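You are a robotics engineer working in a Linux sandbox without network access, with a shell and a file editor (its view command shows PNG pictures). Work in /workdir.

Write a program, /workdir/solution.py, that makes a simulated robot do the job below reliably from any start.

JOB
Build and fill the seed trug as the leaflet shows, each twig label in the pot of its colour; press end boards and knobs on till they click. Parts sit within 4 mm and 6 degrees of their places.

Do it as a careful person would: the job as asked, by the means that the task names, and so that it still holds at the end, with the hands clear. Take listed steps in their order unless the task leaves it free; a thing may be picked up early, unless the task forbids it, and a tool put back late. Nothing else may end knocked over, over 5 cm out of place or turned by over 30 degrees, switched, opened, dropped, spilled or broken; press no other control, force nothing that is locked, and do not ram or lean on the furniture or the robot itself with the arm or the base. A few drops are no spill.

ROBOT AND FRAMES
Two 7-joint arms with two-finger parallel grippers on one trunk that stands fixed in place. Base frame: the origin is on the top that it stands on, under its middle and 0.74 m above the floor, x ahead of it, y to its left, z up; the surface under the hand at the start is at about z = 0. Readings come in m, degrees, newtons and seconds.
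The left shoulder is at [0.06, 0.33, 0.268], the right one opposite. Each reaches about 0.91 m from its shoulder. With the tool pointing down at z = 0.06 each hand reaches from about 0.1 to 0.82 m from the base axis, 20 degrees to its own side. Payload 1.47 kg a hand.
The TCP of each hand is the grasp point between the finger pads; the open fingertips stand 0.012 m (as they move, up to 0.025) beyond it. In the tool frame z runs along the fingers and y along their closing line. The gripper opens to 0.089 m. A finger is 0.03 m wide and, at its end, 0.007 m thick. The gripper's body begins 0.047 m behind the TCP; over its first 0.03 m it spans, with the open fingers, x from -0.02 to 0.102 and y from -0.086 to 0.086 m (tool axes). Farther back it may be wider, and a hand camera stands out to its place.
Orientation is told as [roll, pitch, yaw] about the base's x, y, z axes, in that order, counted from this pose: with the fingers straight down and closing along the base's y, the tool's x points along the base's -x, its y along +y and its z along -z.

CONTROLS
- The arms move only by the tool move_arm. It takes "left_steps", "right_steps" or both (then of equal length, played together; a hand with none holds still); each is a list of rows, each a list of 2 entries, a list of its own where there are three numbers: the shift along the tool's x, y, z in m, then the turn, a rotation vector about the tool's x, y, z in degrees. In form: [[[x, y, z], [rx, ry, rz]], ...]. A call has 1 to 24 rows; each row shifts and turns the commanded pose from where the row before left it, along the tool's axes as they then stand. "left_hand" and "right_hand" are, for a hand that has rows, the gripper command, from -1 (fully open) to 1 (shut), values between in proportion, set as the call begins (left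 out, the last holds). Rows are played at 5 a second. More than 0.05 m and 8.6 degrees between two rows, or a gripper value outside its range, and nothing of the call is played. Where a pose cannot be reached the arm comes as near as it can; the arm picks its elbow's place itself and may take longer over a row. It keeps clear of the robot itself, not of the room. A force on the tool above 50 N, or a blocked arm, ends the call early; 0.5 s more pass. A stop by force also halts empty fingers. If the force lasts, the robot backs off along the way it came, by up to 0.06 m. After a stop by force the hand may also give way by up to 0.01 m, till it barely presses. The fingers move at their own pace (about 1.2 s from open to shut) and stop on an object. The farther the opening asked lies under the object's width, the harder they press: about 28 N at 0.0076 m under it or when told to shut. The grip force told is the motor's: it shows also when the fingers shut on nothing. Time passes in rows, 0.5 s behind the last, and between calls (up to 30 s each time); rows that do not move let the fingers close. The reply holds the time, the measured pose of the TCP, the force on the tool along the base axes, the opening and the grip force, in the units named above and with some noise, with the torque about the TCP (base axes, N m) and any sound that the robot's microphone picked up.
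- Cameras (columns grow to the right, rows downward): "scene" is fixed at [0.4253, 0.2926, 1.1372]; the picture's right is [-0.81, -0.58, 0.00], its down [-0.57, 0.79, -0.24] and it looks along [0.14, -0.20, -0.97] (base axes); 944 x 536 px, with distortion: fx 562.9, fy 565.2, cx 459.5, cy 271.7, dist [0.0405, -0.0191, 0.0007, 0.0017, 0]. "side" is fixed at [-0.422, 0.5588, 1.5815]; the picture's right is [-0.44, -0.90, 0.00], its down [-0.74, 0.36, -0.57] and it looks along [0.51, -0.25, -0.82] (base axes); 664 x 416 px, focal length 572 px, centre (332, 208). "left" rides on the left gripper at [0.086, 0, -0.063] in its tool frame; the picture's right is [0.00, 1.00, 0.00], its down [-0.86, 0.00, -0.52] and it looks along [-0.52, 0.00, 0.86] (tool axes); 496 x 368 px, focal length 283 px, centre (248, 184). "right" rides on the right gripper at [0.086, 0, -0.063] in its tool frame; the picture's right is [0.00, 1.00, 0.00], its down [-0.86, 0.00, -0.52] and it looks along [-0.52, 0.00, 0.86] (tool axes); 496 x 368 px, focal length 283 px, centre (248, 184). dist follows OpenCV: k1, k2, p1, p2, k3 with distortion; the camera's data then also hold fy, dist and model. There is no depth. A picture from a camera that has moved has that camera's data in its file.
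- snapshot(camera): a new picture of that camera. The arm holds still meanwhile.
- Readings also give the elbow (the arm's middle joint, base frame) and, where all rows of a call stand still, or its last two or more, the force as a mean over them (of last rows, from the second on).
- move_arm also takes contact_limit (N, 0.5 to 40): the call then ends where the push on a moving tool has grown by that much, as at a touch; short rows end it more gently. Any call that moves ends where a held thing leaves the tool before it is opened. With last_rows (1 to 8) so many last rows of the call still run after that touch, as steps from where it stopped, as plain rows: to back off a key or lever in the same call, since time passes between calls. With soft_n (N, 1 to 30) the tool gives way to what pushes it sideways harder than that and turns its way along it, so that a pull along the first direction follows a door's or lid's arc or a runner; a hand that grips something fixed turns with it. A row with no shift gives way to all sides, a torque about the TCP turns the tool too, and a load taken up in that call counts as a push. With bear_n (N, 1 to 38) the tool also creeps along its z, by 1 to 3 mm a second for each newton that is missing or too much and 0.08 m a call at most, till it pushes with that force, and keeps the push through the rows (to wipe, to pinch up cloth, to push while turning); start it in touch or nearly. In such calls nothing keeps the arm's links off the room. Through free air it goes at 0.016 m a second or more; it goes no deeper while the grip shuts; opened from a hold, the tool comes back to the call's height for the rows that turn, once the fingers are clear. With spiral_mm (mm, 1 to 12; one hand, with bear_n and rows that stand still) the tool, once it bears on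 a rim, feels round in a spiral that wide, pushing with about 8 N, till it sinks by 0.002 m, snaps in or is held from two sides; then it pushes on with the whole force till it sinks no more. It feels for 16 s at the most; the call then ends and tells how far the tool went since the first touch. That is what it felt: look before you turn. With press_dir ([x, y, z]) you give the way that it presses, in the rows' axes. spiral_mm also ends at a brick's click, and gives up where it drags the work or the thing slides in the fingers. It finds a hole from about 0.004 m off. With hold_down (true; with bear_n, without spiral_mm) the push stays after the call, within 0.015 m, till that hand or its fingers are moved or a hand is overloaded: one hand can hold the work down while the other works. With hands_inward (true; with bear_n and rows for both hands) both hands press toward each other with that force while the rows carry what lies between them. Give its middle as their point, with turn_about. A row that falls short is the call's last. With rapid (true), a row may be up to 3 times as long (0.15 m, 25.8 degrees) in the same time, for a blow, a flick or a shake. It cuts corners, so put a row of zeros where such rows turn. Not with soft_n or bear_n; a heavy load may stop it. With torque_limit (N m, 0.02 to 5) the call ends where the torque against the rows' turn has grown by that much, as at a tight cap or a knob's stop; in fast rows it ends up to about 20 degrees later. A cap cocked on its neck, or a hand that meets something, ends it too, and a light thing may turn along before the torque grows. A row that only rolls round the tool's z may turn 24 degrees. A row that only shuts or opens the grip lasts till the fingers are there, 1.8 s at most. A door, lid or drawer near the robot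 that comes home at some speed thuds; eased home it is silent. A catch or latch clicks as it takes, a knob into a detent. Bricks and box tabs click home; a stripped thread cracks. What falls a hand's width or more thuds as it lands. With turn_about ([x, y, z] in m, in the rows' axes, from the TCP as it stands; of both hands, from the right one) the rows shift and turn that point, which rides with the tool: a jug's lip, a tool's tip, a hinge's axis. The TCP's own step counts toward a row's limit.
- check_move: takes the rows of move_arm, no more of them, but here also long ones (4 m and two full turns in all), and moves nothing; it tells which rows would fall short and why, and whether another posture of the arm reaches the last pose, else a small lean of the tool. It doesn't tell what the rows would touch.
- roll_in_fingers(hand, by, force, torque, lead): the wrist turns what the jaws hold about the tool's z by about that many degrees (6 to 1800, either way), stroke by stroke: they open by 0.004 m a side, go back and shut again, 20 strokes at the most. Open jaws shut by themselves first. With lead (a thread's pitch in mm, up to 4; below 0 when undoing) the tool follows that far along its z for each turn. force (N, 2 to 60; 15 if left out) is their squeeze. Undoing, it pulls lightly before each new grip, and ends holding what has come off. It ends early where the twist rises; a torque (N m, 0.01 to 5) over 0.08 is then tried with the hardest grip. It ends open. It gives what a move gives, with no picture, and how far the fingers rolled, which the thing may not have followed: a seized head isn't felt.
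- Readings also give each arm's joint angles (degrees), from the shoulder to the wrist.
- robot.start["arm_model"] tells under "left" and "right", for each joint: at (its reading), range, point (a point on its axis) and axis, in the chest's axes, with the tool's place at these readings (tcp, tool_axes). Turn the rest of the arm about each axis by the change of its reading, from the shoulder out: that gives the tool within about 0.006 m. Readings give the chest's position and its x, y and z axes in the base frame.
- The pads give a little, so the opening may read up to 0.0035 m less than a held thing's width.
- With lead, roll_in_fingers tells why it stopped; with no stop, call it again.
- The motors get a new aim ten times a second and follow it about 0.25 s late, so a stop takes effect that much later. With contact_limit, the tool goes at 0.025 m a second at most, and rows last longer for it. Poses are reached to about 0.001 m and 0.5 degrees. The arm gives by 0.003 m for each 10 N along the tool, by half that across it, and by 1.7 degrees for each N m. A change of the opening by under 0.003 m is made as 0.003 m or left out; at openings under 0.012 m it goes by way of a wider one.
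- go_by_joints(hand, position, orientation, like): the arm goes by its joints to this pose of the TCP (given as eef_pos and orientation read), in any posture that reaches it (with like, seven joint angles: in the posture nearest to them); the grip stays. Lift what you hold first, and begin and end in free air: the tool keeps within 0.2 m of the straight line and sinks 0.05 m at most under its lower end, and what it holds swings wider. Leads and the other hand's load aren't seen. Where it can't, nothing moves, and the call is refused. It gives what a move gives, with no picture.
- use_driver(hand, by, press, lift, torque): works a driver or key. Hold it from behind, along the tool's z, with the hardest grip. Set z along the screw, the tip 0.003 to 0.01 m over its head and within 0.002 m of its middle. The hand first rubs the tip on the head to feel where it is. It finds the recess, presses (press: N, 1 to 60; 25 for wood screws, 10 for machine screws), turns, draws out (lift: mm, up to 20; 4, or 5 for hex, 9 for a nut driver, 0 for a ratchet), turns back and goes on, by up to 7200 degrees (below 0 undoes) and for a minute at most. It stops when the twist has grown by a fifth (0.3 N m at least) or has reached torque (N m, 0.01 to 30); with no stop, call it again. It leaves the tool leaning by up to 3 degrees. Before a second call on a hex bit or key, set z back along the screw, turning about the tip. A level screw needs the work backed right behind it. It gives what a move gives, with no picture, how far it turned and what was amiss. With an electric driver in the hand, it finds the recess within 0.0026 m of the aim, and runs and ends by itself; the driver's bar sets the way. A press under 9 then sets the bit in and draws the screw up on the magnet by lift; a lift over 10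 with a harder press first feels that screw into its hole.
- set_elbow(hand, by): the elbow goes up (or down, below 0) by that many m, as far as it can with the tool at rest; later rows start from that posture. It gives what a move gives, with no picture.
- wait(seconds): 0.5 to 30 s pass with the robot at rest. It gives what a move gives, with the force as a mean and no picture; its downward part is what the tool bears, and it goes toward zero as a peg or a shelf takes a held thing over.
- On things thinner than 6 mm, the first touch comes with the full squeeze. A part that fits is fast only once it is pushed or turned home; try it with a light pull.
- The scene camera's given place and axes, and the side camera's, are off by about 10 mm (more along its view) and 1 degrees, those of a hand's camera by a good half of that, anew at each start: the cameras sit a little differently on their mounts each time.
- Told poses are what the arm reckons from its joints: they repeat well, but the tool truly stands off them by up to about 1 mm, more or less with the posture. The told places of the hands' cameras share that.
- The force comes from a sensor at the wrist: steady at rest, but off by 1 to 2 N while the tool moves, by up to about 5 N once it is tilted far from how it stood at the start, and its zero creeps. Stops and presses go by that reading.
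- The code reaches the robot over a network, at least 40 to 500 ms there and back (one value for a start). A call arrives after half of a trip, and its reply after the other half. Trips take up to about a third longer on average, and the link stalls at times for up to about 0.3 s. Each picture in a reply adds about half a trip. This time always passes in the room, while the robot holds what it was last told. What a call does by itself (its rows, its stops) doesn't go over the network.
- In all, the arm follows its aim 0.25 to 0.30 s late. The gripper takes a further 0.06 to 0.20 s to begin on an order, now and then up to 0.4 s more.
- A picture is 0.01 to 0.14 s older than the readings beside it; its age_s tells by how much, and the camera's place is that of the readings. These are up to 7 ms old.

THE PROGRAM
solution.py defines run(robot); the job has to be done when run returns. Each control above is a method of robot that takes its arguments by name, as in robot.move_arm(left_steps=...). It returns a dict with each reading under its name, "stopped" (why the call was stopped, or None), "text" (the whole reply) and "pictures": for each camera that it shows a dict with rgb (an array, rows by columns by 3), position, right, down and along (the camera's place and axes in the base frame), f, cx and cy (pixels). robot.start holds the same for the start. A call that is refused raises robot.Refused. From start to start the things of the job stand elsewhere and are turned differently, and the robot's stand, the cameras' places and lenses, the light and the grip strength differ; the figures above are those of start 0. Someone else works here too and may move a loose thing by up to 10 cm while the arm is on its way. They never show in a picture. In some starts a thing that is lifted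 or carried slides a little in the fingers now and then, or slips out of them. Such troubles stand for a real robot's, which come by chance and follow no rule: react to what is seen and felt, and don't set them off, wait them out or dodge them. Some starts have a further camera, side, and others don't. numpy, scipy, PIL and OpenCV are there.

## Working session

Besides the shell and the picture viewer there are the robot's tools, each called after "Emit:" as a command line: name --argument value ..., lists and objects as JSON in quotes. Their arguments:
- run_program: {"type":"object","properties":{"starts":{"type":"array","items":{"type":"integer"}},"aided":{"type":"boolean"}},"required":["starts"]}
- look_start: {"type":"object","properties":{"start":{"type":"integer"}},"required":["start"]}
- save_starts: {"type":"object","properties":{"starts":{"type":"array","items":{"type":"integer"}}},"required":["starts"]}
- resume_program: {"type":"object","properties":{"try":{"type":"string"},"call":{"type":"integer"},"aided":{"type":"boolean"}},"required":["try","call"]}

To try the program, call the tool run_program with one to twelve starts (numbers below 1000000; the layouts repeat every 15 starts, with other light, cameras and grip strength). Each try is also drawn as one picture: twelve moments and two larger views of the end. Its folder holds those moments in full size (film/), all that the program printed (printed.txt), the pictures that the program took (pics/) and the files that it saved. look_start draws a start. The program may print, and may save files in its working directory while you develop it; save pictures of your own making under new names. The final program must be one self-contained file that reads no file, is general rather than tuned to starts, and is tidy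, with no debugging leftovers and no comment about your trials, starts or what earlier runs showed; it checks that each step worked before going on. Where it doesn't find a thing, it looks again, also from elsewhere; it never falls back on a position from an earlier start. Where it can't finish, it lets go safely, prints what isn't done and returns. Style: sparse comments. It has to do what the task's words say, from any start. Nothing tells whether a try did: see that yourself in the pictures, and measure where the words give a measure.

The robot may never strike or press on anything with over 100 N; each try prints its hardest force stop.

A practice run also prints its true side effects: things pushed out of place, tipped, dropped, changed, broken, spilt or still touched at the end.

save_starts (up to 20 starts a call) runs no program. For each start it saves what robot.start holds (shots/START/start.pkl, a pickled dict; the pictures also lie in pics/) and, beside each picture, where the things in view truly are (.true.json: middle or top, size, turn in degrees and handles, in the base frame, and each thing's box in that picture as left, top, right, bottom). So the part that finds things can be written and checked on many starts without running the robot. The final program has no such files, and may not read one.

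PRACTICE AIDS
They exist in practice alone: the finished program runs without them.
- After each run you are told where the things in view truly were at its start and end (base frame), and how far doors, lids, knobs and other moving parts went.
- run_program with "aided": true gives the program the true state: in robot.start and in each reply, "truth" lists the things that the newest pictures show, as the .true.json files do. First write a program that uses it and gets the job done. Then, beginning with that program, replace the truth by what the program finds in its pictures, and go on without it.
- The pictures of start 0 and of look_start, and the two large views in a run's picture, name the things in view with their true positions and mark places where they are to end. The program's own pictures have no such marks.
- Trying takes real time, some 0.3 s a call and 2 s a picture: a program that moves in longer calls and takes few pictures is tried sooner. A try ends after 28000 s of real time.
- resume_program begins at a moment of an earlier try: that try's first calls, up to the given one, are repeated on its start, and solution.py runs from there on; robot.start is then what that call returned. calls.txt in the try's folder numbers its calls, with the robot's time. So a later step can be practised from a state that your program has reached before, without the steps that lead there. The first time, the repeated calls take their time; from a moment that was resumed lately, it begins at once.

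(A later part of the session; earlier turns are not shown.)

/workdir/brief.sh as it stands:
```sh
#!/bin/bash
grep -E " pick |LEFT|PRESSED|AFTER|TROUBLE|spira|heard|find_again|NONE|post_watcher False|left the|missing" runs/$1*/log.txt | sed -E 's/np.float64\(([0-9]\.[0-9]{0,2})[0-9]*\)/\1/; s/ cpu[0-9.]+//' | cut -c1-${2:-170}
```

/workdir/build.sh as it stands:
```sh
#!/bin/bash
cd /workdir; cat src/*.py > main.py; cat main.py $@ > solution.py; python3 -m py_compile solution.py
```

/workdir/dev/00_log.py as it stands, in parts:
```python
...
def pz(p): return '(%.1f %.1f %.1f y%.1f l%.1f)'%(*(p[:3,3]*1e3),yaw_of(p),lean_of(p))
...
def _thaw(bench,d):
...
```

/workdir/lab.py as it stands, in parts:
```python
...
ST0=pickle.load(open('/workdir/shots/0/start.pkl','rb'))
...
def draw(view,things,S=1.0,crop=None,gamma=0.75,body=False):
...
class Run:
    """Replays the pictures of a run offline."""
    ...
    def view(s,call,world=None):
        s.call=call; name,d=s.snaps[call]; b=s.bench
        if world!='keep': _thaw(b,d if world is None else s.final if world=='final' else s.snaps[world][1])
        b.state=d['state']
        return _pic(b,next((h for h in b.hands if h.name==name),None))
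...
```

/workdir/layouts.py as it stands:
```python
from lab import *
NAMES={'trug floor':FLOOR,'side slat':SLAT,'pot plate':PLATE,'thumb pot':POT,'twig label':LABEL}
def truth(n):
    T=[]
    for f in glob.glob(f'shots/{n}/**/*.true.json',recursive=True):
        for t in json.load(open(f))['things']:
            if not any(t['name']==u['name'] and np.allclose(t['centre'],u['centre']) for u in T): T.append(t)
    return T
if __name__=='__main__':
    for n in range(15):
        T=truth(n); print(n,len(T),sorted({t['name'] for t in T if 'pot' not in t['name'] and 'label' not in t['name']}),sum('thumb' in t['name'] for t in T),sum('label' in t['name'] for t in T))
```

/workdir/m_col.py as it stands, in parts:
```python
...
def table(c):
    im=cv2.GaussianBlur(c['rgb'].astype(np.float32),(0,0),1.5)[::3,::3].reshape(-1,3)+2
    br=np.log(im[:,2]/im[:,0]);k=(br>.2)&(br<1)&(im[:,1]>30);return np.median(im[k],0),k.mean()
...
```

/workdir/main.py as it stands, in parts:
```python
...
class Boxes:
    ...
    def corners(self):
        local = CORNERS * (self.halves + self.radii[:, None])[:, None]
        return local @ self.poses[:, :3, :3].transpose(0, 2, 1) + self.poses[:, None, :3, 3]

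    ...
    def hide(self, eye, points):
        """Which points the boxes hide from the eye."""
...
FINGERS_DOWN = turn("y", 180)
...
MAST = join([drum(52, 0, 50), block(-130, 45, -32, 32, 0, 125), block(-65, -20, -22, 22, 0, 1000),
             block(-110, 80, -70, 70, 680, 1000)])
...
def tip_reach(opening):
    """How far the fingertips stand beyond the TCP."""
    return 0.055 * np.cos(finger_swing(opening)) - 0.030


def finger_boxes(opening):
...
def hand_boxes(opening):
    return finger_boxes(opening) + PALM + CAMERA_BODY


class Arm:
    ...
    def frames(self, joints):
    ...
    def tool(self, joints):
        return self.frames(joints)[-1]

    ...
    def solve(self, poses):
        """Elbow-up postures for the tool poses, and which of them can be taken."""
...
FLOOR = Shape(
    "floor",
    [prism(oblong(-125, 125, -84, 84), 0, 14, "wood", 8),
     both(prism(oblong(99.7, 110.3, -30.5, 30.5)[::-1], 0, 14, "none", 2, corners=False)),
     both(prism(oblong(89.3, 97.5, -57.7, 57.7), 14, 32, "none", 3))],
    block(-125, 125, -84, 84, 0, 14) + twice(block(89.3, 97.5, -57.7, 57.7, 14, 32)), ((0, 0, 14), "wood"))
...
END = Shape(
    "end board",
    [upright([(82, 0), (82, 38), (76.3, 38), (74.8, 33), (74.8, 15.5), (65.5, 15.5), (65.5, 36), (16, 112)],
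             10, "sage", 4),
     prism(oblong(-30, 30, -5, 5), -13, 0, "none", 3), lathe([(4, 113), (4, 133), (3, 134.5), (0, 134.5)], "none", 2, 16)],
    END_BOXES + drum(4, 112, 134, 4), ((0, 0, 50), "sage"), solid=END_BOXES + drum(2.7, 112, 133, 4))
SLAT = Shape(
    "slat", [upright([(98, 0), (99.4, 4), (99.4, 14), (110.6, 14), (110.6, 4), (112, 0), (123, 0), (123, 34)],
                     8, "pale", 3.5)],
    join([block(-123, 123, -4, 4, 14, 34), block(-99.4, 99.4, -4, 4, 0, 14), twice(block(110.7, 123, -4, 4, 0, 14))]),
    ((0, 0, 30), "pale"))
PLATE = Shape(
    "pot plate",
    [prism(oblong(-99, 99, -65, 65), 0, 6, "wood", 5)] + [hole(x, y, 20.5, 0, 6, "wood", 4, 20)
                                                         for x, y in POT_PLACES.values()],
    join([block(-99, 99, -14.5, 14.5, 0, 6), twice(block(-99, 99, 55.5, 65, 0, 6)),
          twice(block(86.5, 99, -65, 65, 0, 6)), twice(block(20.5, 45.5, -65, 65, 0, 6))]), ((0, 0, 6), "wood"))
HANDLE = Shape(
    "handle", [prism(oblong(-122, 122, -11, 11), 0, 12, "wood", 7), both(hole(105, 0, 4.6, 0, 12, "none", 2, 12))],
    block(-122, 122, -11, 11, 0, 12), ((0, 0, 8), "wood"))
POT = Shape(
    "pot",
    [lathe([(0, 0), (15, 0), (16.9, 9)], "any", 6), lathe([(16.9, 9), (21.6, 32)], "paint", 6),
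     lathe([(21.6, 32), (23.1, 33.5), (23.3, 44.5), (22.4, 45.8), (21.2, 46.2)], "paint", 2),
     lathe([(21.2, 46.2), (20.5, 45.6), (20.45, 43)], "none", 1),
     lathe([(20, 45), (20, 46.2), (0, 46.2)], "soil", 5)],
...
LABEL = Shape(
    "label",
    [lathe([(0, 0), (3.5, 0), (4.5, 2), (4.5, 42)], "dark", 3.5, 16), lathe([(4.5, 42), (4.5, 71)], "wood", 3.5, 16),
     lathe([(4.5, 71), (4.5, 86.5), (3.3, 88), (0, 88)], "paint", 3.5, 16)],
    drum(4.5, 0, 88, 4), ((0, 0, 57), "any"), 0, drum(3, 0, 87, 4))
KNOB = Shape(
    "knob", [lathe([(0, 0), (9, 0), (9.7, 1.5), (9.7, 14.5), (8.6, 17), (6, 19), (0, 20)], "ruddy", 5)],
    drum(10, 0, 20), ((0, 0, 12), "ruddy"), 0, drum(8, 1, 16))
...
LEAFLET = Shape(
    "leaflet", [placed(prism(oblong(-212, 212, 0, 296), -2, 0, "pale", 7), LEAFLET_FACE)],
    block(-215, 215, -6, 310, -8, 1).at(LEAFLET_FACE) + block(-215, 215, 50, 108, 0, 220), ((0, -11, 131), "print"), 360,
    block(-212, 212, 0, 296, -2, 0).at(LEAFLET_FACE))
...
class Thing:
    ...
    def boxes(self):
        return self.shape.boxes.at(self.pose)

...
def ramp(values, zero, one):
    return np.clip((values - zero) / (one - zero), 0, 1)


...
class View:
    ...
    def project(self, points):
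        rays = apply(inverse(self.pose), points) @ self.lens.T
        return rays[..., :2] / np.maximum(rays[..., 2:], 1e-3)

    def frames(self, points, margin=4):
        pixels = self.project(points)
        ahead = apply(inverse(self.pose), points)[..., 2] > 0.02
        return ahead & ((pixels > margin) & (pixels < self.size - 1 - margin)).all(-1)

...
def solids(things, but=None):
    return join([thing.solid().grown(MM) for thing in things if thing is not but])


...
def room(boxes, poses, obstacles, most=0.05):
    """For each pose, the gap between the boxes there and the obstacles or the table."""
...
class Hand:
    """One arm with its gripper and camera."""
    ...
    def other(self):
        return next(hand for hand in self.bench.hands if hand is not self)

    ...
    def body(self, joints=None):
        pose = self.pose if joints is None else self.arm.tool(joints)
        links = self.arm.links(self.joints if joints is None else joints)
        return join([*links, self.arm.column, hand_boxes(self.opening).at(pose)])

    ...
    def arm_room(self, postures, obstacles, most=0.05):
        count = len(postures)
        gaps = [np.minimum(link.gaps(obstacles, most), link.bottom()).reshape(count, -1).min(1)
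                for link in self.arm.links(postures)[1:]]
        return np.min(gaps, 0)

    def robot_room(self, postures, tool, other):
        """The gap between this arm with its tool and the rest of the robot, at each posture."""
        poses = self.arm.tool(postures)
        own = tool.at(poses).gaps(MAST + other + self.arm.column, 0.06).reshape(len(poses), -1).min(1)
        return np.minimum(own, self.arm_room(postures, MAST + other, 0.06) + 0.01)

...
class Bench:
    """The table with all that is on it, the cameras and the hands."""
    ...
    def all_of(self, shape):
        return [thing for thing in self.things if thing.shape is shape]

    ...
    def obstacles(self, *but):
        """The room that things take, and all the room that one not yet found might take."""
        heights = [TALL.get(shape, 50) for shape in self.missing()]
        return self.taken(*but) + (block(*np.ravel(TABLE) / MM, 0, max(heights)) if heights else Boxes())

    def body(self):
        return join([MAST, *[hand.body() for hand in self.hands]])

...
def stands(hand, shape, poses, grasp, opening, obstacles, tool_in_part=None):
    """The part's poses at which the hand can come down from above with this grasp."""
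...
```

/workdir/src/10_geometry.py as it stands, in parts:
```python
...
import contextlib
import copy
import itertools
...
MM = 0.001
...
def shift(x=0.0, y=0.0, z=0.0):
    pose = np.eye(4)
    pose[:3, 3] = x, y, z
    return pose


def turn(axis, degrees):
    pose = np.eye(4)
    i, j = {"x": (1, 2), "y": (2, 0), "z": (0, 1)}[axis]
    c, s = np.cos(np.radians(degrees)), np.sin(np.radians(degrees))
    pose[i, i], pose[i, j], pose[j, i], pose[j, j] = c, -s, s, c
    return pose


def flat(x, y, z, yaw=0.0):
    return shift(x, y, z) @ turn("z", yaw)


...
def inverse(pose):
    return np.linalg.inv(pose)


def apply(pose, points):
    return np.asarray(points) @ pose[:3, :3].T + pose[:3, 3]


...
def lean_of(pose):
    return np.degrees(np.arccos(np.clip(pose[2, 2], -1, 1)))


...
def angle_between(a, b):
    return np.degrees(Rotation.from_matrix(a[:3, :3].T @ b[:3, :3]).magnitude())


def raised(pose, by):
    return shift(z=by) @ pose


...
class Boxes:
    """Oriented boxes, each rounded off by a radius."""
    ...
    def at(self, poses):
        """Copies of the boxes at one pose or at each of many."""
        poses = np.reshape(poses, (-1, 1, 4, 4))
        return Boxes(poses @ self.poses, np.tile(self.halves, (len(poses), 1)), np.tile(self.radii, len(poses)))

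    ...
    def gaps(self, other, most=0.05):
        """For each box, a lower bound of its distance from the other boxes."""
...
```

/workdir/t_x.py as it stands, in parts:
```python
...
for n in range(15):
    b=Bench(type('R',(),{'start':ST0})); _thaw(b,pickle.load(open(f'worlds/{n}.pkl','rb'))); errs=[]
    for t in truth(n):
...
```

```bash
cd /workdir && ls runs | tail -50 && ls runs/015*_0/ && head -30 runs/015*_0/calls.txt && cat runs/015*_0/printed.txt; ls -d runs/015*; python3 - <<'E'
import json,glob
f=glob.glob('shots/0/**/*scene*.true.json',recursive=True)[0]
d=json.load(open(f))
for k,v in d.items():
    if k!='things': print(k,v)
for t in d['things']: print(t)
E
```

```text
003_start0
004_start3
005_start0
006_start0
007_start5
008_start15
008_start16
008_start17
008_start18
008_start19
008_start21
008_start22
008_start23
008_start24
008_start25
008_start26
008_start27
009_start0
010_start0
011_start0
012_start0
013_start0
014_start0
015_start0
015_start1
015_start3
016_start0
017_start0
018_start0
018_start1
018_start10
018_start11
018_start2
018_start3
018_start4
018_start5
018_start6
018_start7
018_start8
018_start9
019_start10
019_start12
019_start13
019_start14
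019_start2
019_start3
019_start4
019_start5
019_start6
019_start8
runs/015_start0
runs/015_start1
runs/015_start3
time_s 0.0
{'name': 'trug floor', 'centre': [0.509, 0.02, 0.016], 'size': [0.25, 0.168, 0.032], 'yaw': 0.0, 'tilt': 0, 'foot_top_z': [0.0, 0.032], 'box': [432, 209, 579, 304]}
{'name': 'side slat', 'centre': [0.189, -0.046, 0.029], 'size': [0.246, 0.008, 0.034], 'yaw': 174.0, 'tilt': 0, 'foot_top_z': [0.012, 0.046], 'box': [607, 299, 717, 390]}
{'name': 'side slat', 'centre': [0.183, -0.098, 0.029], 'size': [0.246, 0.008, 0.034], 'yaw': 174.0, 'tilt': 0, 'foot_top_z': [0.012, 0.046], 'box': [624, 279, 733, 370]}
{'name': 'pot plate', 'centre': [0.772, -0.035, 0.012], 'size': [0.198, 0.13, 0.006], 'yaw': 177.0, 'tilt': 0, 'foot_top_z': [0.009, 0.015], 'box': [365, 133, 476, 234]}
{'name': 'red thumb pot', 'centre': [0.835, 0.201, 0.023], 'size': [0.047, 0.047, 0.046], 'yaw': 154.0, 'tilt': 0, 'foot_top_z': [0.0, 0.047], 'box': [310, 236, 335, 260]}
{'name': 'red twig label', 'centre': [0.207, 0.035, 0.049], 'size': [0.009, 0.009, 0.088], 'yaw': 173.0, 'tilt': 0, 'foot_top_z': [0.005, 0.093], 'box': [626, 367, 642, 374]}
{'name': 'yellow thumb pot', 'centre': [0.1, 0.133, 0.023], 'size': [0.047, 0.047, 0.046], 'yaw': -73.0, 'tilt': 0, 'foot_top_z': [0.0, 0.047], 'box': [636, 437, 665, 464]}
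{'name': 'yellow twig label', 'centre': [0.088, 0.05, 0.049], 'size': [0.009, 0.009, 0.088], 'yaw': 173.0, 'tilt': 0, 'foot_top_z': [0.005, 0.093], 'box': [675, 414, 695, 421]}
{'name': 'blue thumb pot', 'centre': [0.229, -0.213, 0.023], 'size': [0.047, 0.047, 0.046], 'yaw': -89.0, 'tilt': 0, 'foot_top_z': [0.0, 0.047], 'box': [675, 251, 703, 275]}
{'name': 'blue twig label', 'centre': [0.286, 0.025, 0.049], 'size': [0.009, 0.009, 0.088], 'yaw': 173.0, 'tilt': 0, 'foot_top_z': [0.005, 0.093], 'box': [594, 336, 608, 346]}
{'name': 'purple thumb pot', 'centre': [0.216, 0.153, 0.023], 'size': [0.047, 0.047, 0.046], 'yaw': 89.0, 'tilt': 0, 'foot_top_z': [0.0, 0.047], 'box': [580, 407, 606, 433]}
{'name': 'purple twig label', 'centre': [0.128, 0.045, 0.049], 'size': [0.009, 0.009, 0.088], 'yaw': 173.0, 'tilt': 0, 'foot_top_z': [0.005, 0.093], 'box': [659, 399, 677, 404]}
{'name': 'white thumb pot', 'centre': [0.503, 0.222, 0.023], 'size': [0.047, 0.047, 0.046], 'yaw': 51.0, 'tilt': 0, 'foot_top_z': [0.0, 0.047], 'box': [435, 344, 460, 369]}
{'name': 'white twig label', 'centre': [0.167, 0.04, 0.049], 'size': [0.009, 0.009, 0.088], 'yaw': 173.0, 'tilt': 0, 'foot_top_z': [0.005, 0.093], 'box': [642, 383, 660, 389]}
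{'name': 'green thumb pot', 'centre': [0.62, 0.287, 0.023], 'size': [0.047, 0.047, 0.046], 'yaw': 168.0, 'tilt': 0, 'foot_top_z': [0.0, 0.047], 'box': [367, 334, 392, 359]}
{'name': 'green twig label', 'centre': [0.247, 0.03, 0.049], 'size': [0.009, 0.009, 0.088], 'yaw': 173.0, 'tilt': 0, 'foot_top_z': [0.005, 0.093], 'box': [609, 351, 625, 360]}ls: cannot access 'runs/015*_0/': No such file or directory
```

View /workdir/start0/pics/000_scene.png

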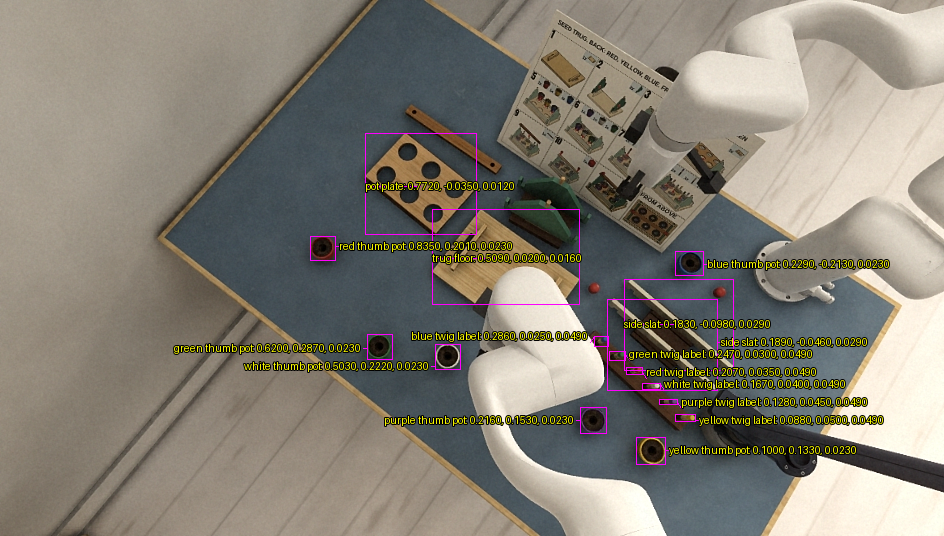

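```bash
cd /workdir && cat > t_map.py <<'E'
from lab import *
from layouts import truth
def load(n):
    b=Bench(type('R',(),{'start':dict(ST0)})); d=pickle.load(open(f'worlds/{n}.pkl','rb')); _thaw(b,d); return b
COL={'red':(255,0,0),'yellow':(230,200,0),'blue':(0,0,255),'purple':(160,0,200),'white':(200,200,200),'green':(0,160,0)}
def plan_view(b,S=380,extra=()):
    W,H=int(.96*S),int(1.15*S); im=np.full((H,W,3),255,np.uint8)
    P=lambda p:np.stack([(.48-p[...,1])*S,(1.02-p[...,0])*S],-1).astype(np.int32)
    if b.table is not None: cv2.polylines(im,[P(b.table.reshape(-1,2))],True,(150,200,255),1)
    def dr(bx,c):
        for k in bx.corners(): cv2.polylines(im,[cv2.convexHull(P(k))],True,c,1)
    dr(MAST+b.hands[0].arm.column+b.hands[1].arm.column,(120,120,120))
    for t in b.things: dr(t.boxes(),COL.get(t.colour,{KNOB:(255,0,100),END:(0,100,60),LEAFLET:(180,180,180),FLOOR:(0,0,0)}.get(t.shape,(160,100,30))))
    for bx,c in extra: dr(bx,c)
    return im
if __name__=='__main__':
    ims=[]
    for n in range(15):
        b=load(n); im=plan_view(b,330); cv2.putText(im,str(n),(4,16),0,.6,(0,0,0),2); ims.append(im)
        fl=[t for t in truth(n) if t['name']=='trug floor']; L=b.all_of(LEAFLET)[0]
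        print(n,fl and fl[0]['yaw'],pz(b.all_of(FLOOR)[0].pose),pz(L.pose))
    cv2.imwrite('v/a.png',np.vstack([np.hstack(ims[i:i+5]) for i in (0,5,10)])[...,::-1])
E
./build.sh && python3 t_map.py
```

```text
0 0.0 (509.3 20.2 -0.0 y179.9 l0.1) (491.7 -302.9 -0.3 y180.0 l0.1)
1 174.0 (496.4 37.3 -0.2 y174.4 l0.0) (491.4 -302.0 -0.4 y-179.9 l0.0)
2 -178.0 (486.2 24.4 -0.2 y-178.3 l0.2) (475.8 -307.8 -0.2 y179.8 l0.2)
3 -88.0 (455.6 103.8 -0.1 y-87.7 l0.0) (490.6 -302.9 -0.3 y-180.0 l0.1)
4 -179.0 (474.9 31.8 -0.1 y-178.9 l0.0) (505.0 -299.0 -0.5 y-178.8 l0.1)
5 -3.0 (425.3 -17.2 -0.1 y-2.7 l0.1) (395.5 310.7 -0.4 y1.3 l0.1)
6 -172.0 (487.9 124.5 -0.1 y-172.4 l0.1) (508.6 -300.2 -0.3 y-179.3 l0.1)
7 -27.0 (444.1 221.2 0.0 y153.0 l0.1) (491.2 -303.1 -0.3 y-180.0 l0.1)
8 180.0 (589.8 24.9 -0.1 y180.0 l0.1) (588.4 -302.7 -0.5 y-180.0 l0.1)
9 178.0 (491.4 13.0 -0.0 y177.5 l0.1) (487.2 -301.5 -0.6 y-179.3 l0.1)
10 -74.0 (486.1 111.3 -0.2 y-73.9 l0.1) (492.1 -302.2 -0.2 y-179.9 l0.1)
11 -106.0 (433.6 -115.8 -0.1 y-105.9 l0.1) (413.0 294.1 0.0 y-0.0 l0.2)
12 -178.0 (477.9 19.0 -0.1 y-177.8 l0.1) (487.3 -309.6 -0.5 y-179.9 l0.1)
13 178.0 (601.5 10.5 -0.3 y178.4 l0.0) (587.8 -302.5 -0.4 y180.0 l0.1)
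14 116.0 (490.5 181.0 -0.0 y-63.7 l0.0) (490.9 -302.6 -0.3 y179.9 l0.1)
```

View /workdir/v/a.png

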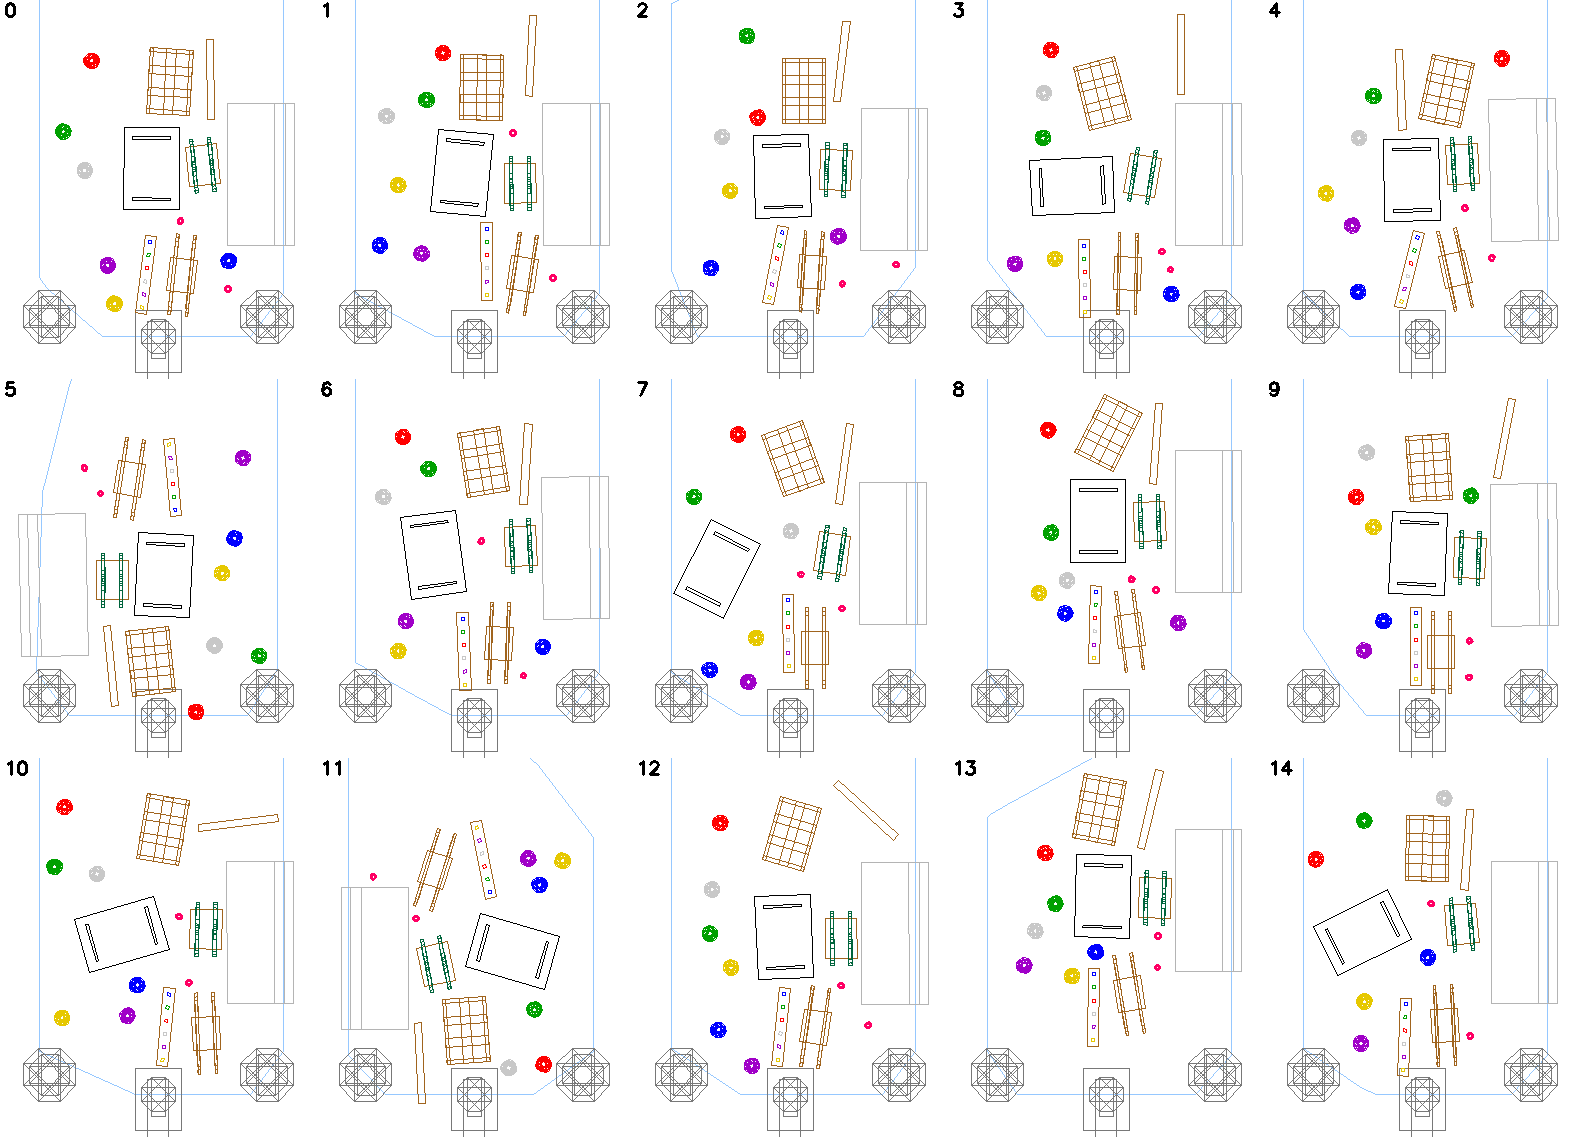

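```bash
cd /workdir && ./brief.sh 015_start0 150 | head -70; ls runs/015_start0; python3 - <<'E'
import pickle
s=pickle.load(open('shots/0/start.pkl','rb'))
print(s.keys()); print(s['text'][:600])
E
```

```text
 23 find_again pot plate False (771.1 -33.7 9.0 y176.5 l0.0)
 23 find_again pot plate True (786.0 -39.4 9.1 y175.4 l0.0)
 23 find_again pot False (832.6 202.0 0.0 y-0.0 l0.0)
 23 find_again pot plate False (786.0 -39.4 9.1 y175.4 l0.0)
 23 find_again pot plate False (786.0 -39.4 9.1 y175.4 l0.0)
 36 pick end board left tilt 0 (517.0 -106.9 113.4 y-174.4 l0.3)
 43 LEFT [-0.5 -0.2 -2.1 | -0.1 -0.1 -0.2]
 46   . move l 6 bear_=23 t164 [616.6, 21.2, 128.1] F [-7.1, 5.7, 22.1] w10.5 q [24, 38, 7, 80, -4, 62, 122] heard: snap
 46 PRESSED True [-0.3 1.9 -0.9 | -0.2 -0.2 -0.1]
 52 AFTER end board [0.0 1.1 -0.3 | 0.1 0.2 0.0] (0.87, 99)
 59 pick end board right tilt 0 (521.8 -161.7 113.1 y-174.3 l0.3)
 63 route NONE
 63 route NONE
 70 LEFT [0.0 0.2 -2.2 | -0.2 -0.3 -0.1]
 75   . move r 6 bear_=38 t233 [406.1, 23.8, 102.2] F [-12.1, -9.8, 36.9] w9.9 q [40, 14, 5, 121, -2, 44, -43] heard: snap
 75 PRESSED True [3.8 1.1 13.3 | -0.5 0.2 -0.2]
 81 AFTER end board [-0.4 1.8 0.9 | 0.5 0.3 0.6] (0.81, 121)
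 82 route NONE
 86 find_again blue pot True (226.2 -216.9 -0.0 y0.9 l0.0)
 89 pick slat left tilt 0 (179.9 -98.3 82.0 y174.0 l0.3)
102 LEFT [0.2 -0.4 -0.1 | -0.3 -0.0 0.1]
108 AFTER slat [-0.3 -0.9 0.7 | -1.6 -0.0 0.1] (0.95, 134)
114 pick slat left tilt 0 (185.9 -47.1 81.9 y173.7 l0.3)
125 LEFT [0.5 -0.5 -0.3 | -0.0 -0.1 -0.0]
131 AFTER slat [2.1 0.5 0.6 | -1.8 0.0 -0.1] (0.90, 107)
137 pick pot plate right tilt 15 (771.1 -35.3 79.1 y176.9 l0.1)
153 LEFT [-0.2 -0.2 0.7 | 0.0 0.1 0.4]
155 find_again end rack False (518.2 -136.1 0.4 y5.3 l0.1)
159 AFTER pot plate [0.4 -1.0 -0.8 | -1.2 0.1 -0.3] (0.85, 295)
162 find_again red pot True (830.3 202.1 0.0 y-4.8 l0.0)
165 pick red pot left tilt 20 (830.2 201.2 70.1 y164.9 l0.1)
183 LEFT [0.7 0.4 -0.5 | -0.2 0.2 -0.1]
189 AFTER red pot [-2.4 1.6 0.3 | 0.2 0.6 -0.3] (0.94, 52)
190 route NONE
195 find_again purple pot True (216.1 153.2 -0.0 y0.8 l0.0)
198 pick yellow pot right tilt 0 (99.2 134.5 70.2 y149.6 l0.0)
206 find_again slat rack False (184.1 -73.0 0.1 y173.9 l0.0)
209 find_again slat rack False (184.1 -73.0 0.1 y173.9 l0.0)
209 find_again blue pot False (233.3 -207.5 -0.2 y1.2 l0.0)
211 LEFT [0.5 -0.0 -0.2 | 0.3 -0.0 -0.0]
213 find_again slat rack False (184.1 -73.0 0.1 y173.9 l0.0)
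213 find_again blue pot False (233.3 -207.5 -0.2 y1.2 l0.0)
217 AFTER yellow pot [-2.4 0.3 -1.5 | 0.3 1.9 -0.2] (0.84, 71)
218 route NONE
222 find_again leaflet False (489.1 -283.7 -0.2 y178.7 l0.0)
222 find_again blue pot True (224.3 -212.3 -0.2 y1.1 l0.0)
224 find_again leaflet False (489.1 -283.7 -0.2 y178.7 l0.0)
227 pick blue pot left tilt 0 (225.3 -213.1 69.7 y-178.9 l0.0)
235 find_again leaflet False (489.1 -283.7 -0.2 y178.7 l0.0)
238 find_again leaflet False (489.1 -283.7 -0.2 y178.7 l0.0)
240 LEFT [1.2 0.1 0.2 | -0.3 0.2 -0.0]
242 find_again leaflet False (489.1 -283.7 -0.2 y178.7 l0.0)
246 AFTER blue pot [0.2 -0.9 -1.3 | -1.1 -0.5 0.2] (0.48, 56)
250 TROUBLE the right arm fell short
257 find_again white pot False (503.5 223.4 0.2 y-0.0 l0.0)
257 TROUBLE the white pot is not where it was
262 find_again green pot True (617.2 286.4 -0.0 y-0.5 l0.0)
265 pick green pot left tilt 0 (618.0 286.5 69.6 y-179.8 l0.1)
277 LEFT [1.0 -0.7 -0.9 | 0.2 -0.1 0.0]
283 AFTER green pot [-0.7 1.0 -0.7 | 2.0 2.2 0.2] (0.70, 71)
289 pick red label left tilt 0 (201.6 34.1 75.4 y173.0 l0.0)
305 LEFT [0.3 0.2 -3.6 | -0.1 0.2 -0.0]
311 AFTER red label [0.8 -0.3 -1.0 | -1.6 0.6 0.0] (0.90, 74)
317 pick yellow label right tilt 0 (87.7 49.8 75.5 y172.9 l0.2)
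322 route NONE
327 find_again knob True (158.8 -193.9 0.0 y-0.4 l0.0)
331 LEFT [-0.1 -0.4 -3.7 | -0.1 -0.0 -0.0]
337 AFTER yellow label [0.9 0.8 0.7 | -0.8 -2.4 0.1] (0.91, 78)
340 find_again knob True (143.2 -211.0 0.0 y2.0 l0.0)
343 pick blue label right tilt 0 (285.9 24.7 75.2 y-157.1 l0.2)
calls.txt
film
film.png
log.txt
pics
printed.txt
snaps.pkl
solution.py
world.pkl
dict_keys(['stopped', 'text', 'time', 'left_eef_pos', 'left_orientation', 'left_ft_force', 'left_moment', 'left_grip_width', 'left_grasp_force', 'left_joint angles', 'left_elbow', 'right_eef_pos', 'right_orientation', 'right_ft_force', 'right_moment', 'right_grip_width', 'right_grasp_force', 'right_joint angles', 'right_elbow', 'chest position', 'chest axes', 'pictures', 'arm_model'])
time: 0.0
left_eef_pos: [0.4378, 0.1512, 0.2694]
left_orientation: [0.0, 0.0, 0.1]
left_ft_force: [0.0, 0.0, 0.0]
left_moment: [0.0, 0.0, 0.0]
left_grip_width: 0.0887
left_grasp_force: 0.0
left_joint angles: [75.4, -16.5, -45.0, 121.8, -12.3, 70.4, -144.2]
left_elbow: [0.0839, 0.386, 0.559]
right_eef_pos: [0.4143, -0.2059, 0.2516]
right_orientation: [0.0, 0.0, 0.0]
right_ft_force: [0.0, 0.0, 0.0]
right_moment: [0.0, 0.0, 0.0]
right_grip_width: 0.0887
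right_grasp_force: 0.0
right_joint angles: [79.6, -32.4, -50.6, 131.0, -25.7, 72.7, -138.0]
right_elbow: [0.0771, -0.464, 0.533]
chest position: 
```

```bash
cd /workdir && cp -r src src_old1 && cat > src/70_grips.py <<'E'
# ---------------------------------------------------------------- choosing a grip

HEIGHTS = np.array([0, 0.008, 0.02, 0.035, 0.05, 0.07, 0.095, 0.125, 0.16])
TILTS = (0, 10, -10, 20, -20, 30, -30, 40, -40, 50, -50, 60, -60)


class Grasp:
    """A way to hold a part: the tool's pose in the part's frame, and the openings (given in mm) round it.

    With a lean the tool comes a little askew, and the part rights itself between the pads as they shut.
    """

    def __init__(self, point, pad, width, tilt, cost=0.0, yaw=0.0, spare=16.0, lean=0.0):
        self.width, self.wide, self.loose = width * MM, (width + spare) * MM, (width + 9) * MM
        tips = flat(*np.multiply(point, MM), yaw) @ FINGERS_DOWN @ turn("y", tilt) @ shift(z=pad * MM)
        back = shift(z=-tip_reach(self.width))
        self.pose = tips @ back
        self.entry = raised(tips, self.wide / 2 * abs(np.sin(np.radians(lean)))) @ turn("x", lean) @ back
        self.cost = cost + abs(tilt) / 20 + abs(lean) / 2


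def off_table(height, pad, tilt):
    return max(height, 1.8 + pad * np.cos(np.radians(tilt)) + 15.3 * abs(np.sin(np.radians(tilt))))


PLATE_WEBS = ((0, 0, 0, 29, 0), (66, 0, 0, 29, 1.5), (-66, 0, 0, 29, 1.5),
              *[(x, y, 90, 25, 1.5) for x in (33, -33) for y in (35, -35)])
PLATE_DIPS = ((0, 1, 0), (30, 0.4, 5.5), (40, 2.6, 9.3), *[(tilt, z, 0) for tilt in (0, 8, 15, 20) for z in (-4, -1.5)])
GRASPS = {
    END: [Grasp((0, 0, z), 10, 10, tilt, (z - 87) / 20) for z in (87, 93, 99) for tilt in TILTS[:9]],
    SLAT: [Grasp((x, 0, 25), 9, 8, tilt, abs(x) / 30) for x in (0, 25, -25, 50, -50, 75, -75) for tilt in TILTS[:9]],
    PLATE: [Grasp(apply(flat(x, y, z, yaw + flip), (-lead * side, 0, 0)), 0, width, tilt * side, cost + (z + 4) / 3, yaw, 34)
            for x, y, yaw, width, cost in PLATE_WEBS for tilt, z, lead in PLATE_DIPS for flip in [0]
            for side in (1, -1)[:1 + bool(tilt)]],
    HANDLE: [Grasp((x, 0, off_table(0, 5, tilt)), 5, 22, tilt, abs(x) / 30, spare=20 - abs(lean) / 2, lean=lean)
             for x in (0, 25, -25, 50, -50, 75, -75) for tilt in TILTS[:9] for lean in (0, 7, -7, 13, -13)
             if not (tilt and lean)],
    POT: [Grasp((0, 0, 43), 6, 46.5, tilt) for tilt in TILTS],
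    LABEL: [Grasp((0, 0, 78), 9, 9, tilt, spare=15) for tilt in TILTS],
    KNOB: [Grasp((0, 0, off_table(10, 6, tilt)), 6, 19.5, tilt, spare=20) for tilt in TILTS[:9]],
}
PUSHES = {shape: [Grasp((0, 0, top + 15.3 * abs(np.sin(np.radians(tilt))) * 0.3), 0, 0, tilt, spare=0)
                  for tilt in (0, 7, -7, 14, -14, 21, -21)] for shape, top in ((END, 134), (KNOB, 20))}
RISE = {END: 0.095, SLAT: 0.07, PLATE: 0.07, HANDLE: 0.05, POT: 0.07, LABEL: 0.07, KNOB: 0.05}


def alike(pose, shape):
    return np.array([pose @ turn("z", yaw) for yaw in range(0, 360, shape.repeat or 15)])


class Stand:
    """A tool pose at which a part is taken or left, with the pose straight above it from which the tool comes."""

    def __init__(self, part, tool, above, joints, cost):
        self.part, self.tool, self.above, self.joints, self.cost = part, tool, above, joints, cost
        self.rise = above[2, 3] - tool[2, 3]


class Access:
    """The stands from which the hands can take a thing at a pose, or leave it there."""

    def __init__(self, bench, thing, pose, taking):
        self.shape, self.poses, self.taking = thing.shape, alike(pose, thing.shape), taking
        self.obstacles = bench.obstacles(thing)
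        self.stands = functools.cache(lambda hand, grasp: list(self.search(hand, grasp)))

    def search(self, hand, grasp):
        entry, opening = (grasp.entry, grasp.wide) if self.taking else (grasp.pose, grasp.loose)
        opened, carried = hand_boxes(opening), self.shape.boxes.at(inverse(entry))
        fingers = opened + finger_boxes(grasp.width)
        poses = self.poses[room(fingers, self.poses @ entry, Boxes()) > 0.0005]
        poses = poses[hand.arm.solve(poses @ entry)[1]] if len(poses) else []
        for pose in poses:
            column = np.array([raised(pose @ entry, height) for height in HEIGHTS])
            gap = fingers.at(column).gaps(self.obstacles, 0.015).reshape(len(HEIGHTS), -1).min(1)
            if gap[:4].min() < 0.0012:
                continue
            joints, fine = hand.arm.solve(column)
            fine &= (gap > 0.0012) & (abs(joints[:, 6] - joints[0, 6]) < 90)
            fine &= hand.arm_room(joints, self.obstacles) > 0.015
            fine &= hand.robot_room(joints, opened, hand.other.body(hand.other.parked)) > 0.012
            clear = (HEIGHTS >= RISE[self.shape]) & (gap > 0.012) & (room(carried, column, self.obstacles, 0.015) > 0.01)
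            tops = np.nonzero(clear & np.logical_and.accumulate(fine))[0]
            if len(tops):
                tight = 3 * ramp(gap[:tops[0] + 1].min(), 0.007, 0.001)
                strain = ramp(joints[:tops[0] + 1, 3].min(), 60, 25) + 0.5 * ramp(abs(joints[0, 6]), 130, 170)
                yield Stand(pose, column[0], column[tops[0]], joints[0], tight + strain + hand.dislike(joints[0]))


class Plan:
    def __init__(self, hand, grasp, take, leave):
        self.hand, self.grasp, self.take, self.leave = hand, grasp, take, leave
        turning = abs(take.joints - leave.joints).max() + abs(take.joints - hand.joints).max()
        self.cost = grasp.cost + take.cost + leave.cost + turning / 400


def cheapest(options):
    return min(filter(None, options), key=lambda option: option.cost, default=None)


def best_plan(hands, source, target):
    """The best hand and grasp to bring a thing from one pose to another, or None."""
    best = None
    for grasp in sorted(GRASPS[source.shape], key=lambda grasp: grasp.cost):
        if best and grasp.cost > best.cost - 0.4:
            break
        best = cheapest([best] + [Plan(hand, grasp, take, leave) for hand in hands
                                  for take in source.stands(hand, grasp) for leave in target.stands(hand, grasp)])
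    return best


E
sed -i 's/^import copy$/import copy\nimport functools/' src/10_geometry.py; python3 --version
cat > t_x.py <<'E'
from t_map import *
Hand.dislike=lambda s,j:0
for n,sh in ((8,PLATE),(13,PLATE),(10,HANDLE),(12,HANDLE),(3,HANDLE),(5,PLATE),(11,PLATE),(5,HANDLE),(11,HANDLE)):
    b=load(n); t=b.all_of(sh)[0]; A=Access(b,t,t.pose,True); t0=time.time()
    o=[(round(g.cost+s.cost,1),h.name[0],(g.pose@shift(z=tip_reach(g.width)))[:3,3].round(3).tolist(),round(180-lean_of(g.pose)),round(angle_between(g.pose,g.entry))) for g in GRASPS[sh] for h in b.hands for s in A.stands(h,g)]
    print(n,sh.name,len(o),sorted(o)[:3],'%.1f'%(time.time()-t0))
for n in range(15):
    b=load(n); o=[]
    for t in b.things:
        if t.shape in (POT,KNOB,LABEL):
            A=Access(b,t,t.pose,True); c=None
            for g in sorted(GRASPS[t.shape],key=lambda g:g.cost):
                c=cheapest(s for h in b.hands for s in A.stands(h,g))
                if c: break
            if not c or g.cost>1: o.append((str(t),t.pose[:2,3].round(2).tolist(),c and round(180-lean_of(g.pose))))
    print(n,o)
E
./build.sh; python3 t_x.py
```

```text
Python 3.13.15
8 pot plate 4 [(np.float64(3.7), 'l', [0.066, 0.0, -0.002], 20, 0), (np.float64(4.5), 'l', [0.06, 0.0, 0.0], 30, 0), (np.float64(5.7), 'l', [0.057, 0.0, 0.003], 40, 0)] 0.6
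13 pot plate 5 [(np.float64(3.7), 'l', [0.066, 0.0, -0.002], 20, 0), (np.float64(4.5), 'l', [0.06, 0.0, 0.0], 30, 0), (np.float64(5.7), 'l', [-0.06, 0.0, 0.0], 30, 0)] 0.6
10 handle 6 [(np.float64(7.7), 'r', [-0.025, 0.0, 0.002], 0, 13), (np.float64(7.7), 'r', [0.025, 0.0, 0.002], 0, 13), (np.float64(8.6), 'r', [-0.05, 0.0, 0.002], 0, 13)] 0.5
12 handle 1 [(np.float64(9.5), 'r', [0.075, 0.0, 0.002], 0, 13)] 0.6
3 handle 5 [(np.float64(1.8), 'r', [0.023, 0.0, 0.007], 20, 0), (np.float64(2.5), 'r', [0.049, 0.0, 0.004], 10, 0), (np.float64(2.7), 'r', [0.048, 0.0, 0.007], 20, 0)] 0.5
5 pot plate 171 [(np.float64(0.0), 'r', [0.0, 0.0, -0.004], 0, 0), (np.float64(0.0), 'r', [0.0, 0.0, -0.004], 0, 0), (np.float64(0.4), 'r', [0.0, 0.0, -0.004], 8, 0)] 2.3
11 pot plate 245 [(np.float64(0.0), 'r', [0.0, 0.0, -0.004], 0, 0), (np.float64(0.0), 'r', [0.0, 0.0, -0.004], 0, 0), (np.float64(0.4), 'l', [0.0, 0.0, -0.004], 8, 0)] 2.6
5 handle 152 [(np.float64(0.0), 'r', [0.0, 0.0, 0.002], 0, 0), (np.float64(0.0), 'r', [0.0, 0.0, 0.002], 0, 0), (np.float64(0.5), 'r', [-0.001, 0.0, 0.004], 10, 0)] 1.8
11 handle 106 [(np.float64(0.0), 'r', [0.0, 0.0, 0.002], 0, 0), (np.float64(0.0), 'r', [0.0, 0.0, 0.002], 0, 0), (np.float64(0.5), 'r', [-0.001, 0.0, 0.004], 10, 0)] 1.7
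0 []
1 [('red pot', [0.86, 0.09], 30)]
2 [('green pot', [0.91, 0.13], 50), ('knob', [0.22, -0.32], None)]
3 [('red pot', [0.87, 0.17], 30)]
4 []
5 [('yellow label', [0.82, -0.03], 30), ('green pot', [0.18, -0.31], 30)]
6 []
7 [('red pot', [0.85, 0.16], 30), ('blue pot', [0.14, 0.24], 30)]
8 [('red pot', [0.86, 0.18], 30)]
9 []
10 [('red pot', [0.87, 0.28], 30)]
11 [('yellow label', [0.81, -0.01], 30), ('knob', [0.66, 0.31], None)]
12 []
13 []
14 [('white pot', [0.9, -0.07], 50)]
```

```bash
cd /workdir && cat > t_x.py <<'E'
from t_map import *
import collections
for n in (2,11):
    b=load(n); L=b.all_of(LEAFLET)[0]
    for t in b.all_of(KNOB):
        print(n,pz(t.pose),'in leaflet frame',(apply(inverse(L.pose),t.pose[:3,3])*1e3).round())
        ob=b.obstacles(t)
        if np.hypot(*(t.pose[:2,3]-L.pose[:2,3]))>.27 or abs(t.pose[1,3])<.28: continue
        for tilt in TILTS:
            g=Grasp((0, 0, off_table(10, 6, tilt)), 6, 19.5, tilt, spare=20); why=collections.defaultdict(list)
            for h in b.hands:
                op=hand_boxes(g.wide); fi=op+finger_boxes(g.width)
                for k,pose in enumerate(alike(t.pose,KNOB)):
                    col=np.array([raised(pose@g.entry,x) for x in HEIGHTS]); gap=fi.at(col).gaps(ob,.015).reshape(9,-1).min(1)
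                    if gap[:4].min()<.0012: continue
                    j,f=h.arm.solve(col)
                    w='ik' if not f[:5].all() else 'arm' if h.arm_room(j[:5],ob).min()<.015 else 'rob%.0f'%(1e3*h.robot_room(j[:5],op,h.other.body(h.other.parked)).min()) if h.robot_room(j[:5],op,h.other.body(h.other.parked)).min()<.012 else 'top%.0f'%(gap[4:].max()*1e3)
                    why[h.name[0]+w].append(k)
            print('  ',tilt,dict(why))
E
python3 t_x.py; ls runs/019_start2/pics | head -30
```

```text
2 (160.2 -157.9 -0.0 y2.1 l0.0) in leaflet frame [ 316. -149.    1.]
2 (218.2 -319.6 0.0 y-3.7 l0.0) in leaflet frame [258.  13.  -0.]
   0 {}
   10 {}
   -10 {'lrob-28': [0], 'lrob-39': [1], 'lrob-34': [22], 'rik': [0, 1, 22]}
   20 {}
   -20 {'lrob-71': [0], 'lrob-67': [1], 'lrob-66': [2], 'lrob-88': [3], 'lrob-26': [21], 'lrob-40': [22], 'lrob-60': [23], 'rik': [0, 1, 2, 3, 21, 22, 23]}
   30 {'lrob-27': [9], 'rik': [9]}
   -30 {'lrob-90': [0], 'lrob-75': [1], 'lrob-86': [2], 'lik': [3], 'lrob-27': [21], 'lrob-37': [22], 'lrob-61': [23], 'rik': [0, 1, 2, 3, 21, 22, 23]}
   40 {'lrob-21': [9], 'lrob-38': [10], 'lrob-59': [11], 'lrob-74': [12], 'lrob-77': [13], 'lik': [14, 15, 16], 'rik': [9, 10, 11, 12, 13, 14, 15, 16]}
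   -40 {'lrob-74': [0], 'lrob-77': [1], 'lik': [2, 3, 4], 'lrob-21': [21], 'lrob-38': [22], 'lrob-59': [23], 'rik': [0, 1, 2, 3, 4, 21, 22, 23]}
   50 {'lrob8': [8], 'lrob-62': [9], 'lrob-61': [10], 'lrob-59': [11], 'lrob-80': [12], 'lrob-79': [13], 'lik': [14, 15, 16], 'rik': [8, 9, 10, 11, 12, 13, 14, 15, 16]}
   -50 {'lrob-80': [0], 'lrob-79': [1], 'lik': [2, 3, 4, 20], 'lrob-62': [21], 'lrob-61': [22], 'lrob-59': [23], 'rik': [0, 1, 2, 3, 4, 20, 21, 22, 23]}
   60 {'larm': [8, 9], 'lrob-28': [10], 'lik': [11, 13, 14, 15, 16], 'lrob-92': [12], 'rik': [8, 9, 10, 11, 12, 13, 14, 15, 16]}
   -60 {'lrob-92': [0], 'lik': [1, 2, 3, 4, 20, 23], 'larm': [21], 'lrob-28': [22], 'rik': [0, 1, 2, 3, 4, 20, 21, 22, 23]}
11 (660.4 306.0 -0.0 y1.4 l0.0) in leaflet frame [247.  12.  -0.]
   0 {}
   10 {}
   -10 {}
   20 {}
   -20 {'ltop12': [10], 'larm': [11, 12, 13, 14], 'rik': [10, 11, 12, 13, 14]}
   30 {}
   -30 {'ltop9': [9], 'lik': [10, 11, 12, 13, 14], 'larm': [15], 'rik': [9, 10, 11, 12, 13, 14, 15]}
   40 {'lik': [0, 3], 'rik': [0, 3]}
   -40 {'lik': [9, 10, 11, 12, 13, 14, 15], 'rik': [9, 10, 11, 12, 13, 14, 15]}
   50 {'lik': [0, 1, 2, 3, 20, 21, 22, 23], 'rik': [0, 1, 2, 3, 20, 21, 22, 23]}
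   -50 {'lik': [8, 9, 10, 11, 12, 13, 14, 15], 'rik': [8, 9, 10, 11, 12, 13, 14, 15]}
   60 {'lik': [0, 1, 2, 3, 20, 21, 22, 23], 'rik': [0, 1, 2, 3, 20, 21, 22, 23]}
   -60 {'lik': [8, 9, 10, 11, 12, 13, 14, 15], 'rik': [8, 9, 10, 11, 12, 13, 14, 15]}
11 (533.7 177.1 -0.0 y1.1 l0.0) in leaflet frame [ 121. -117.    0.]
000_left.json
000_left.png
000_right.json
000_right.png
000_scene.json
000_scene.png
000_side.json
000_side.png
007_scene.json
007_scene.png
011_right.json
011_right.png
015_left.json
015_left.png
018_left.json
018_left.png
021_left.json
021_left.png
023_right.json
023_right.png
026_right.json
026_right.png
033_right.json
033_right.png
036_right.json
036_right.png
038_right.json
038_right.png
042_left.json
042_left.png
```

```bash
cd /workdir && python3 - <<'E'
from lab import *
ims=[]
for n,r in ((2,'019_start2'),(11,'018_start11')):
    R=Run(r); _thaw(R.bench,R.final); k=max(R.bench.all_of(KNOB),key=lambda t:abs(t.pose[1,3])).pose[:3,3]
    o=[]
    for c in R.calls:
        v=R.view(c,'final')
        if v.frames(k[None],10)[0] and not (solids(R.bench.all_of(LEAFLET))+v.body).hide(v.eye,k[None]+[0,0,.02])[0]: o.append((np.linalg.norm(v.eye-k)/v.lens[0,0],c))
    for _,c in sorted(o)[:2]:
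        v=R.view(c,'final'); u=v.project(k); im=draw(v,R.bench.things,2,body=True); x,y=(u*2).astype(int)
        im=np.pad(im,((250,250),(300,300),(0,0)))[y:y+500,x:x+600]; ims.append(im)
cv2.imwrite('v/a.png',np.vstack([np.hstack(ims[:2]),np.hstack(ims[2:4])])[...,::-1])
E
```

```text
(no output)
```

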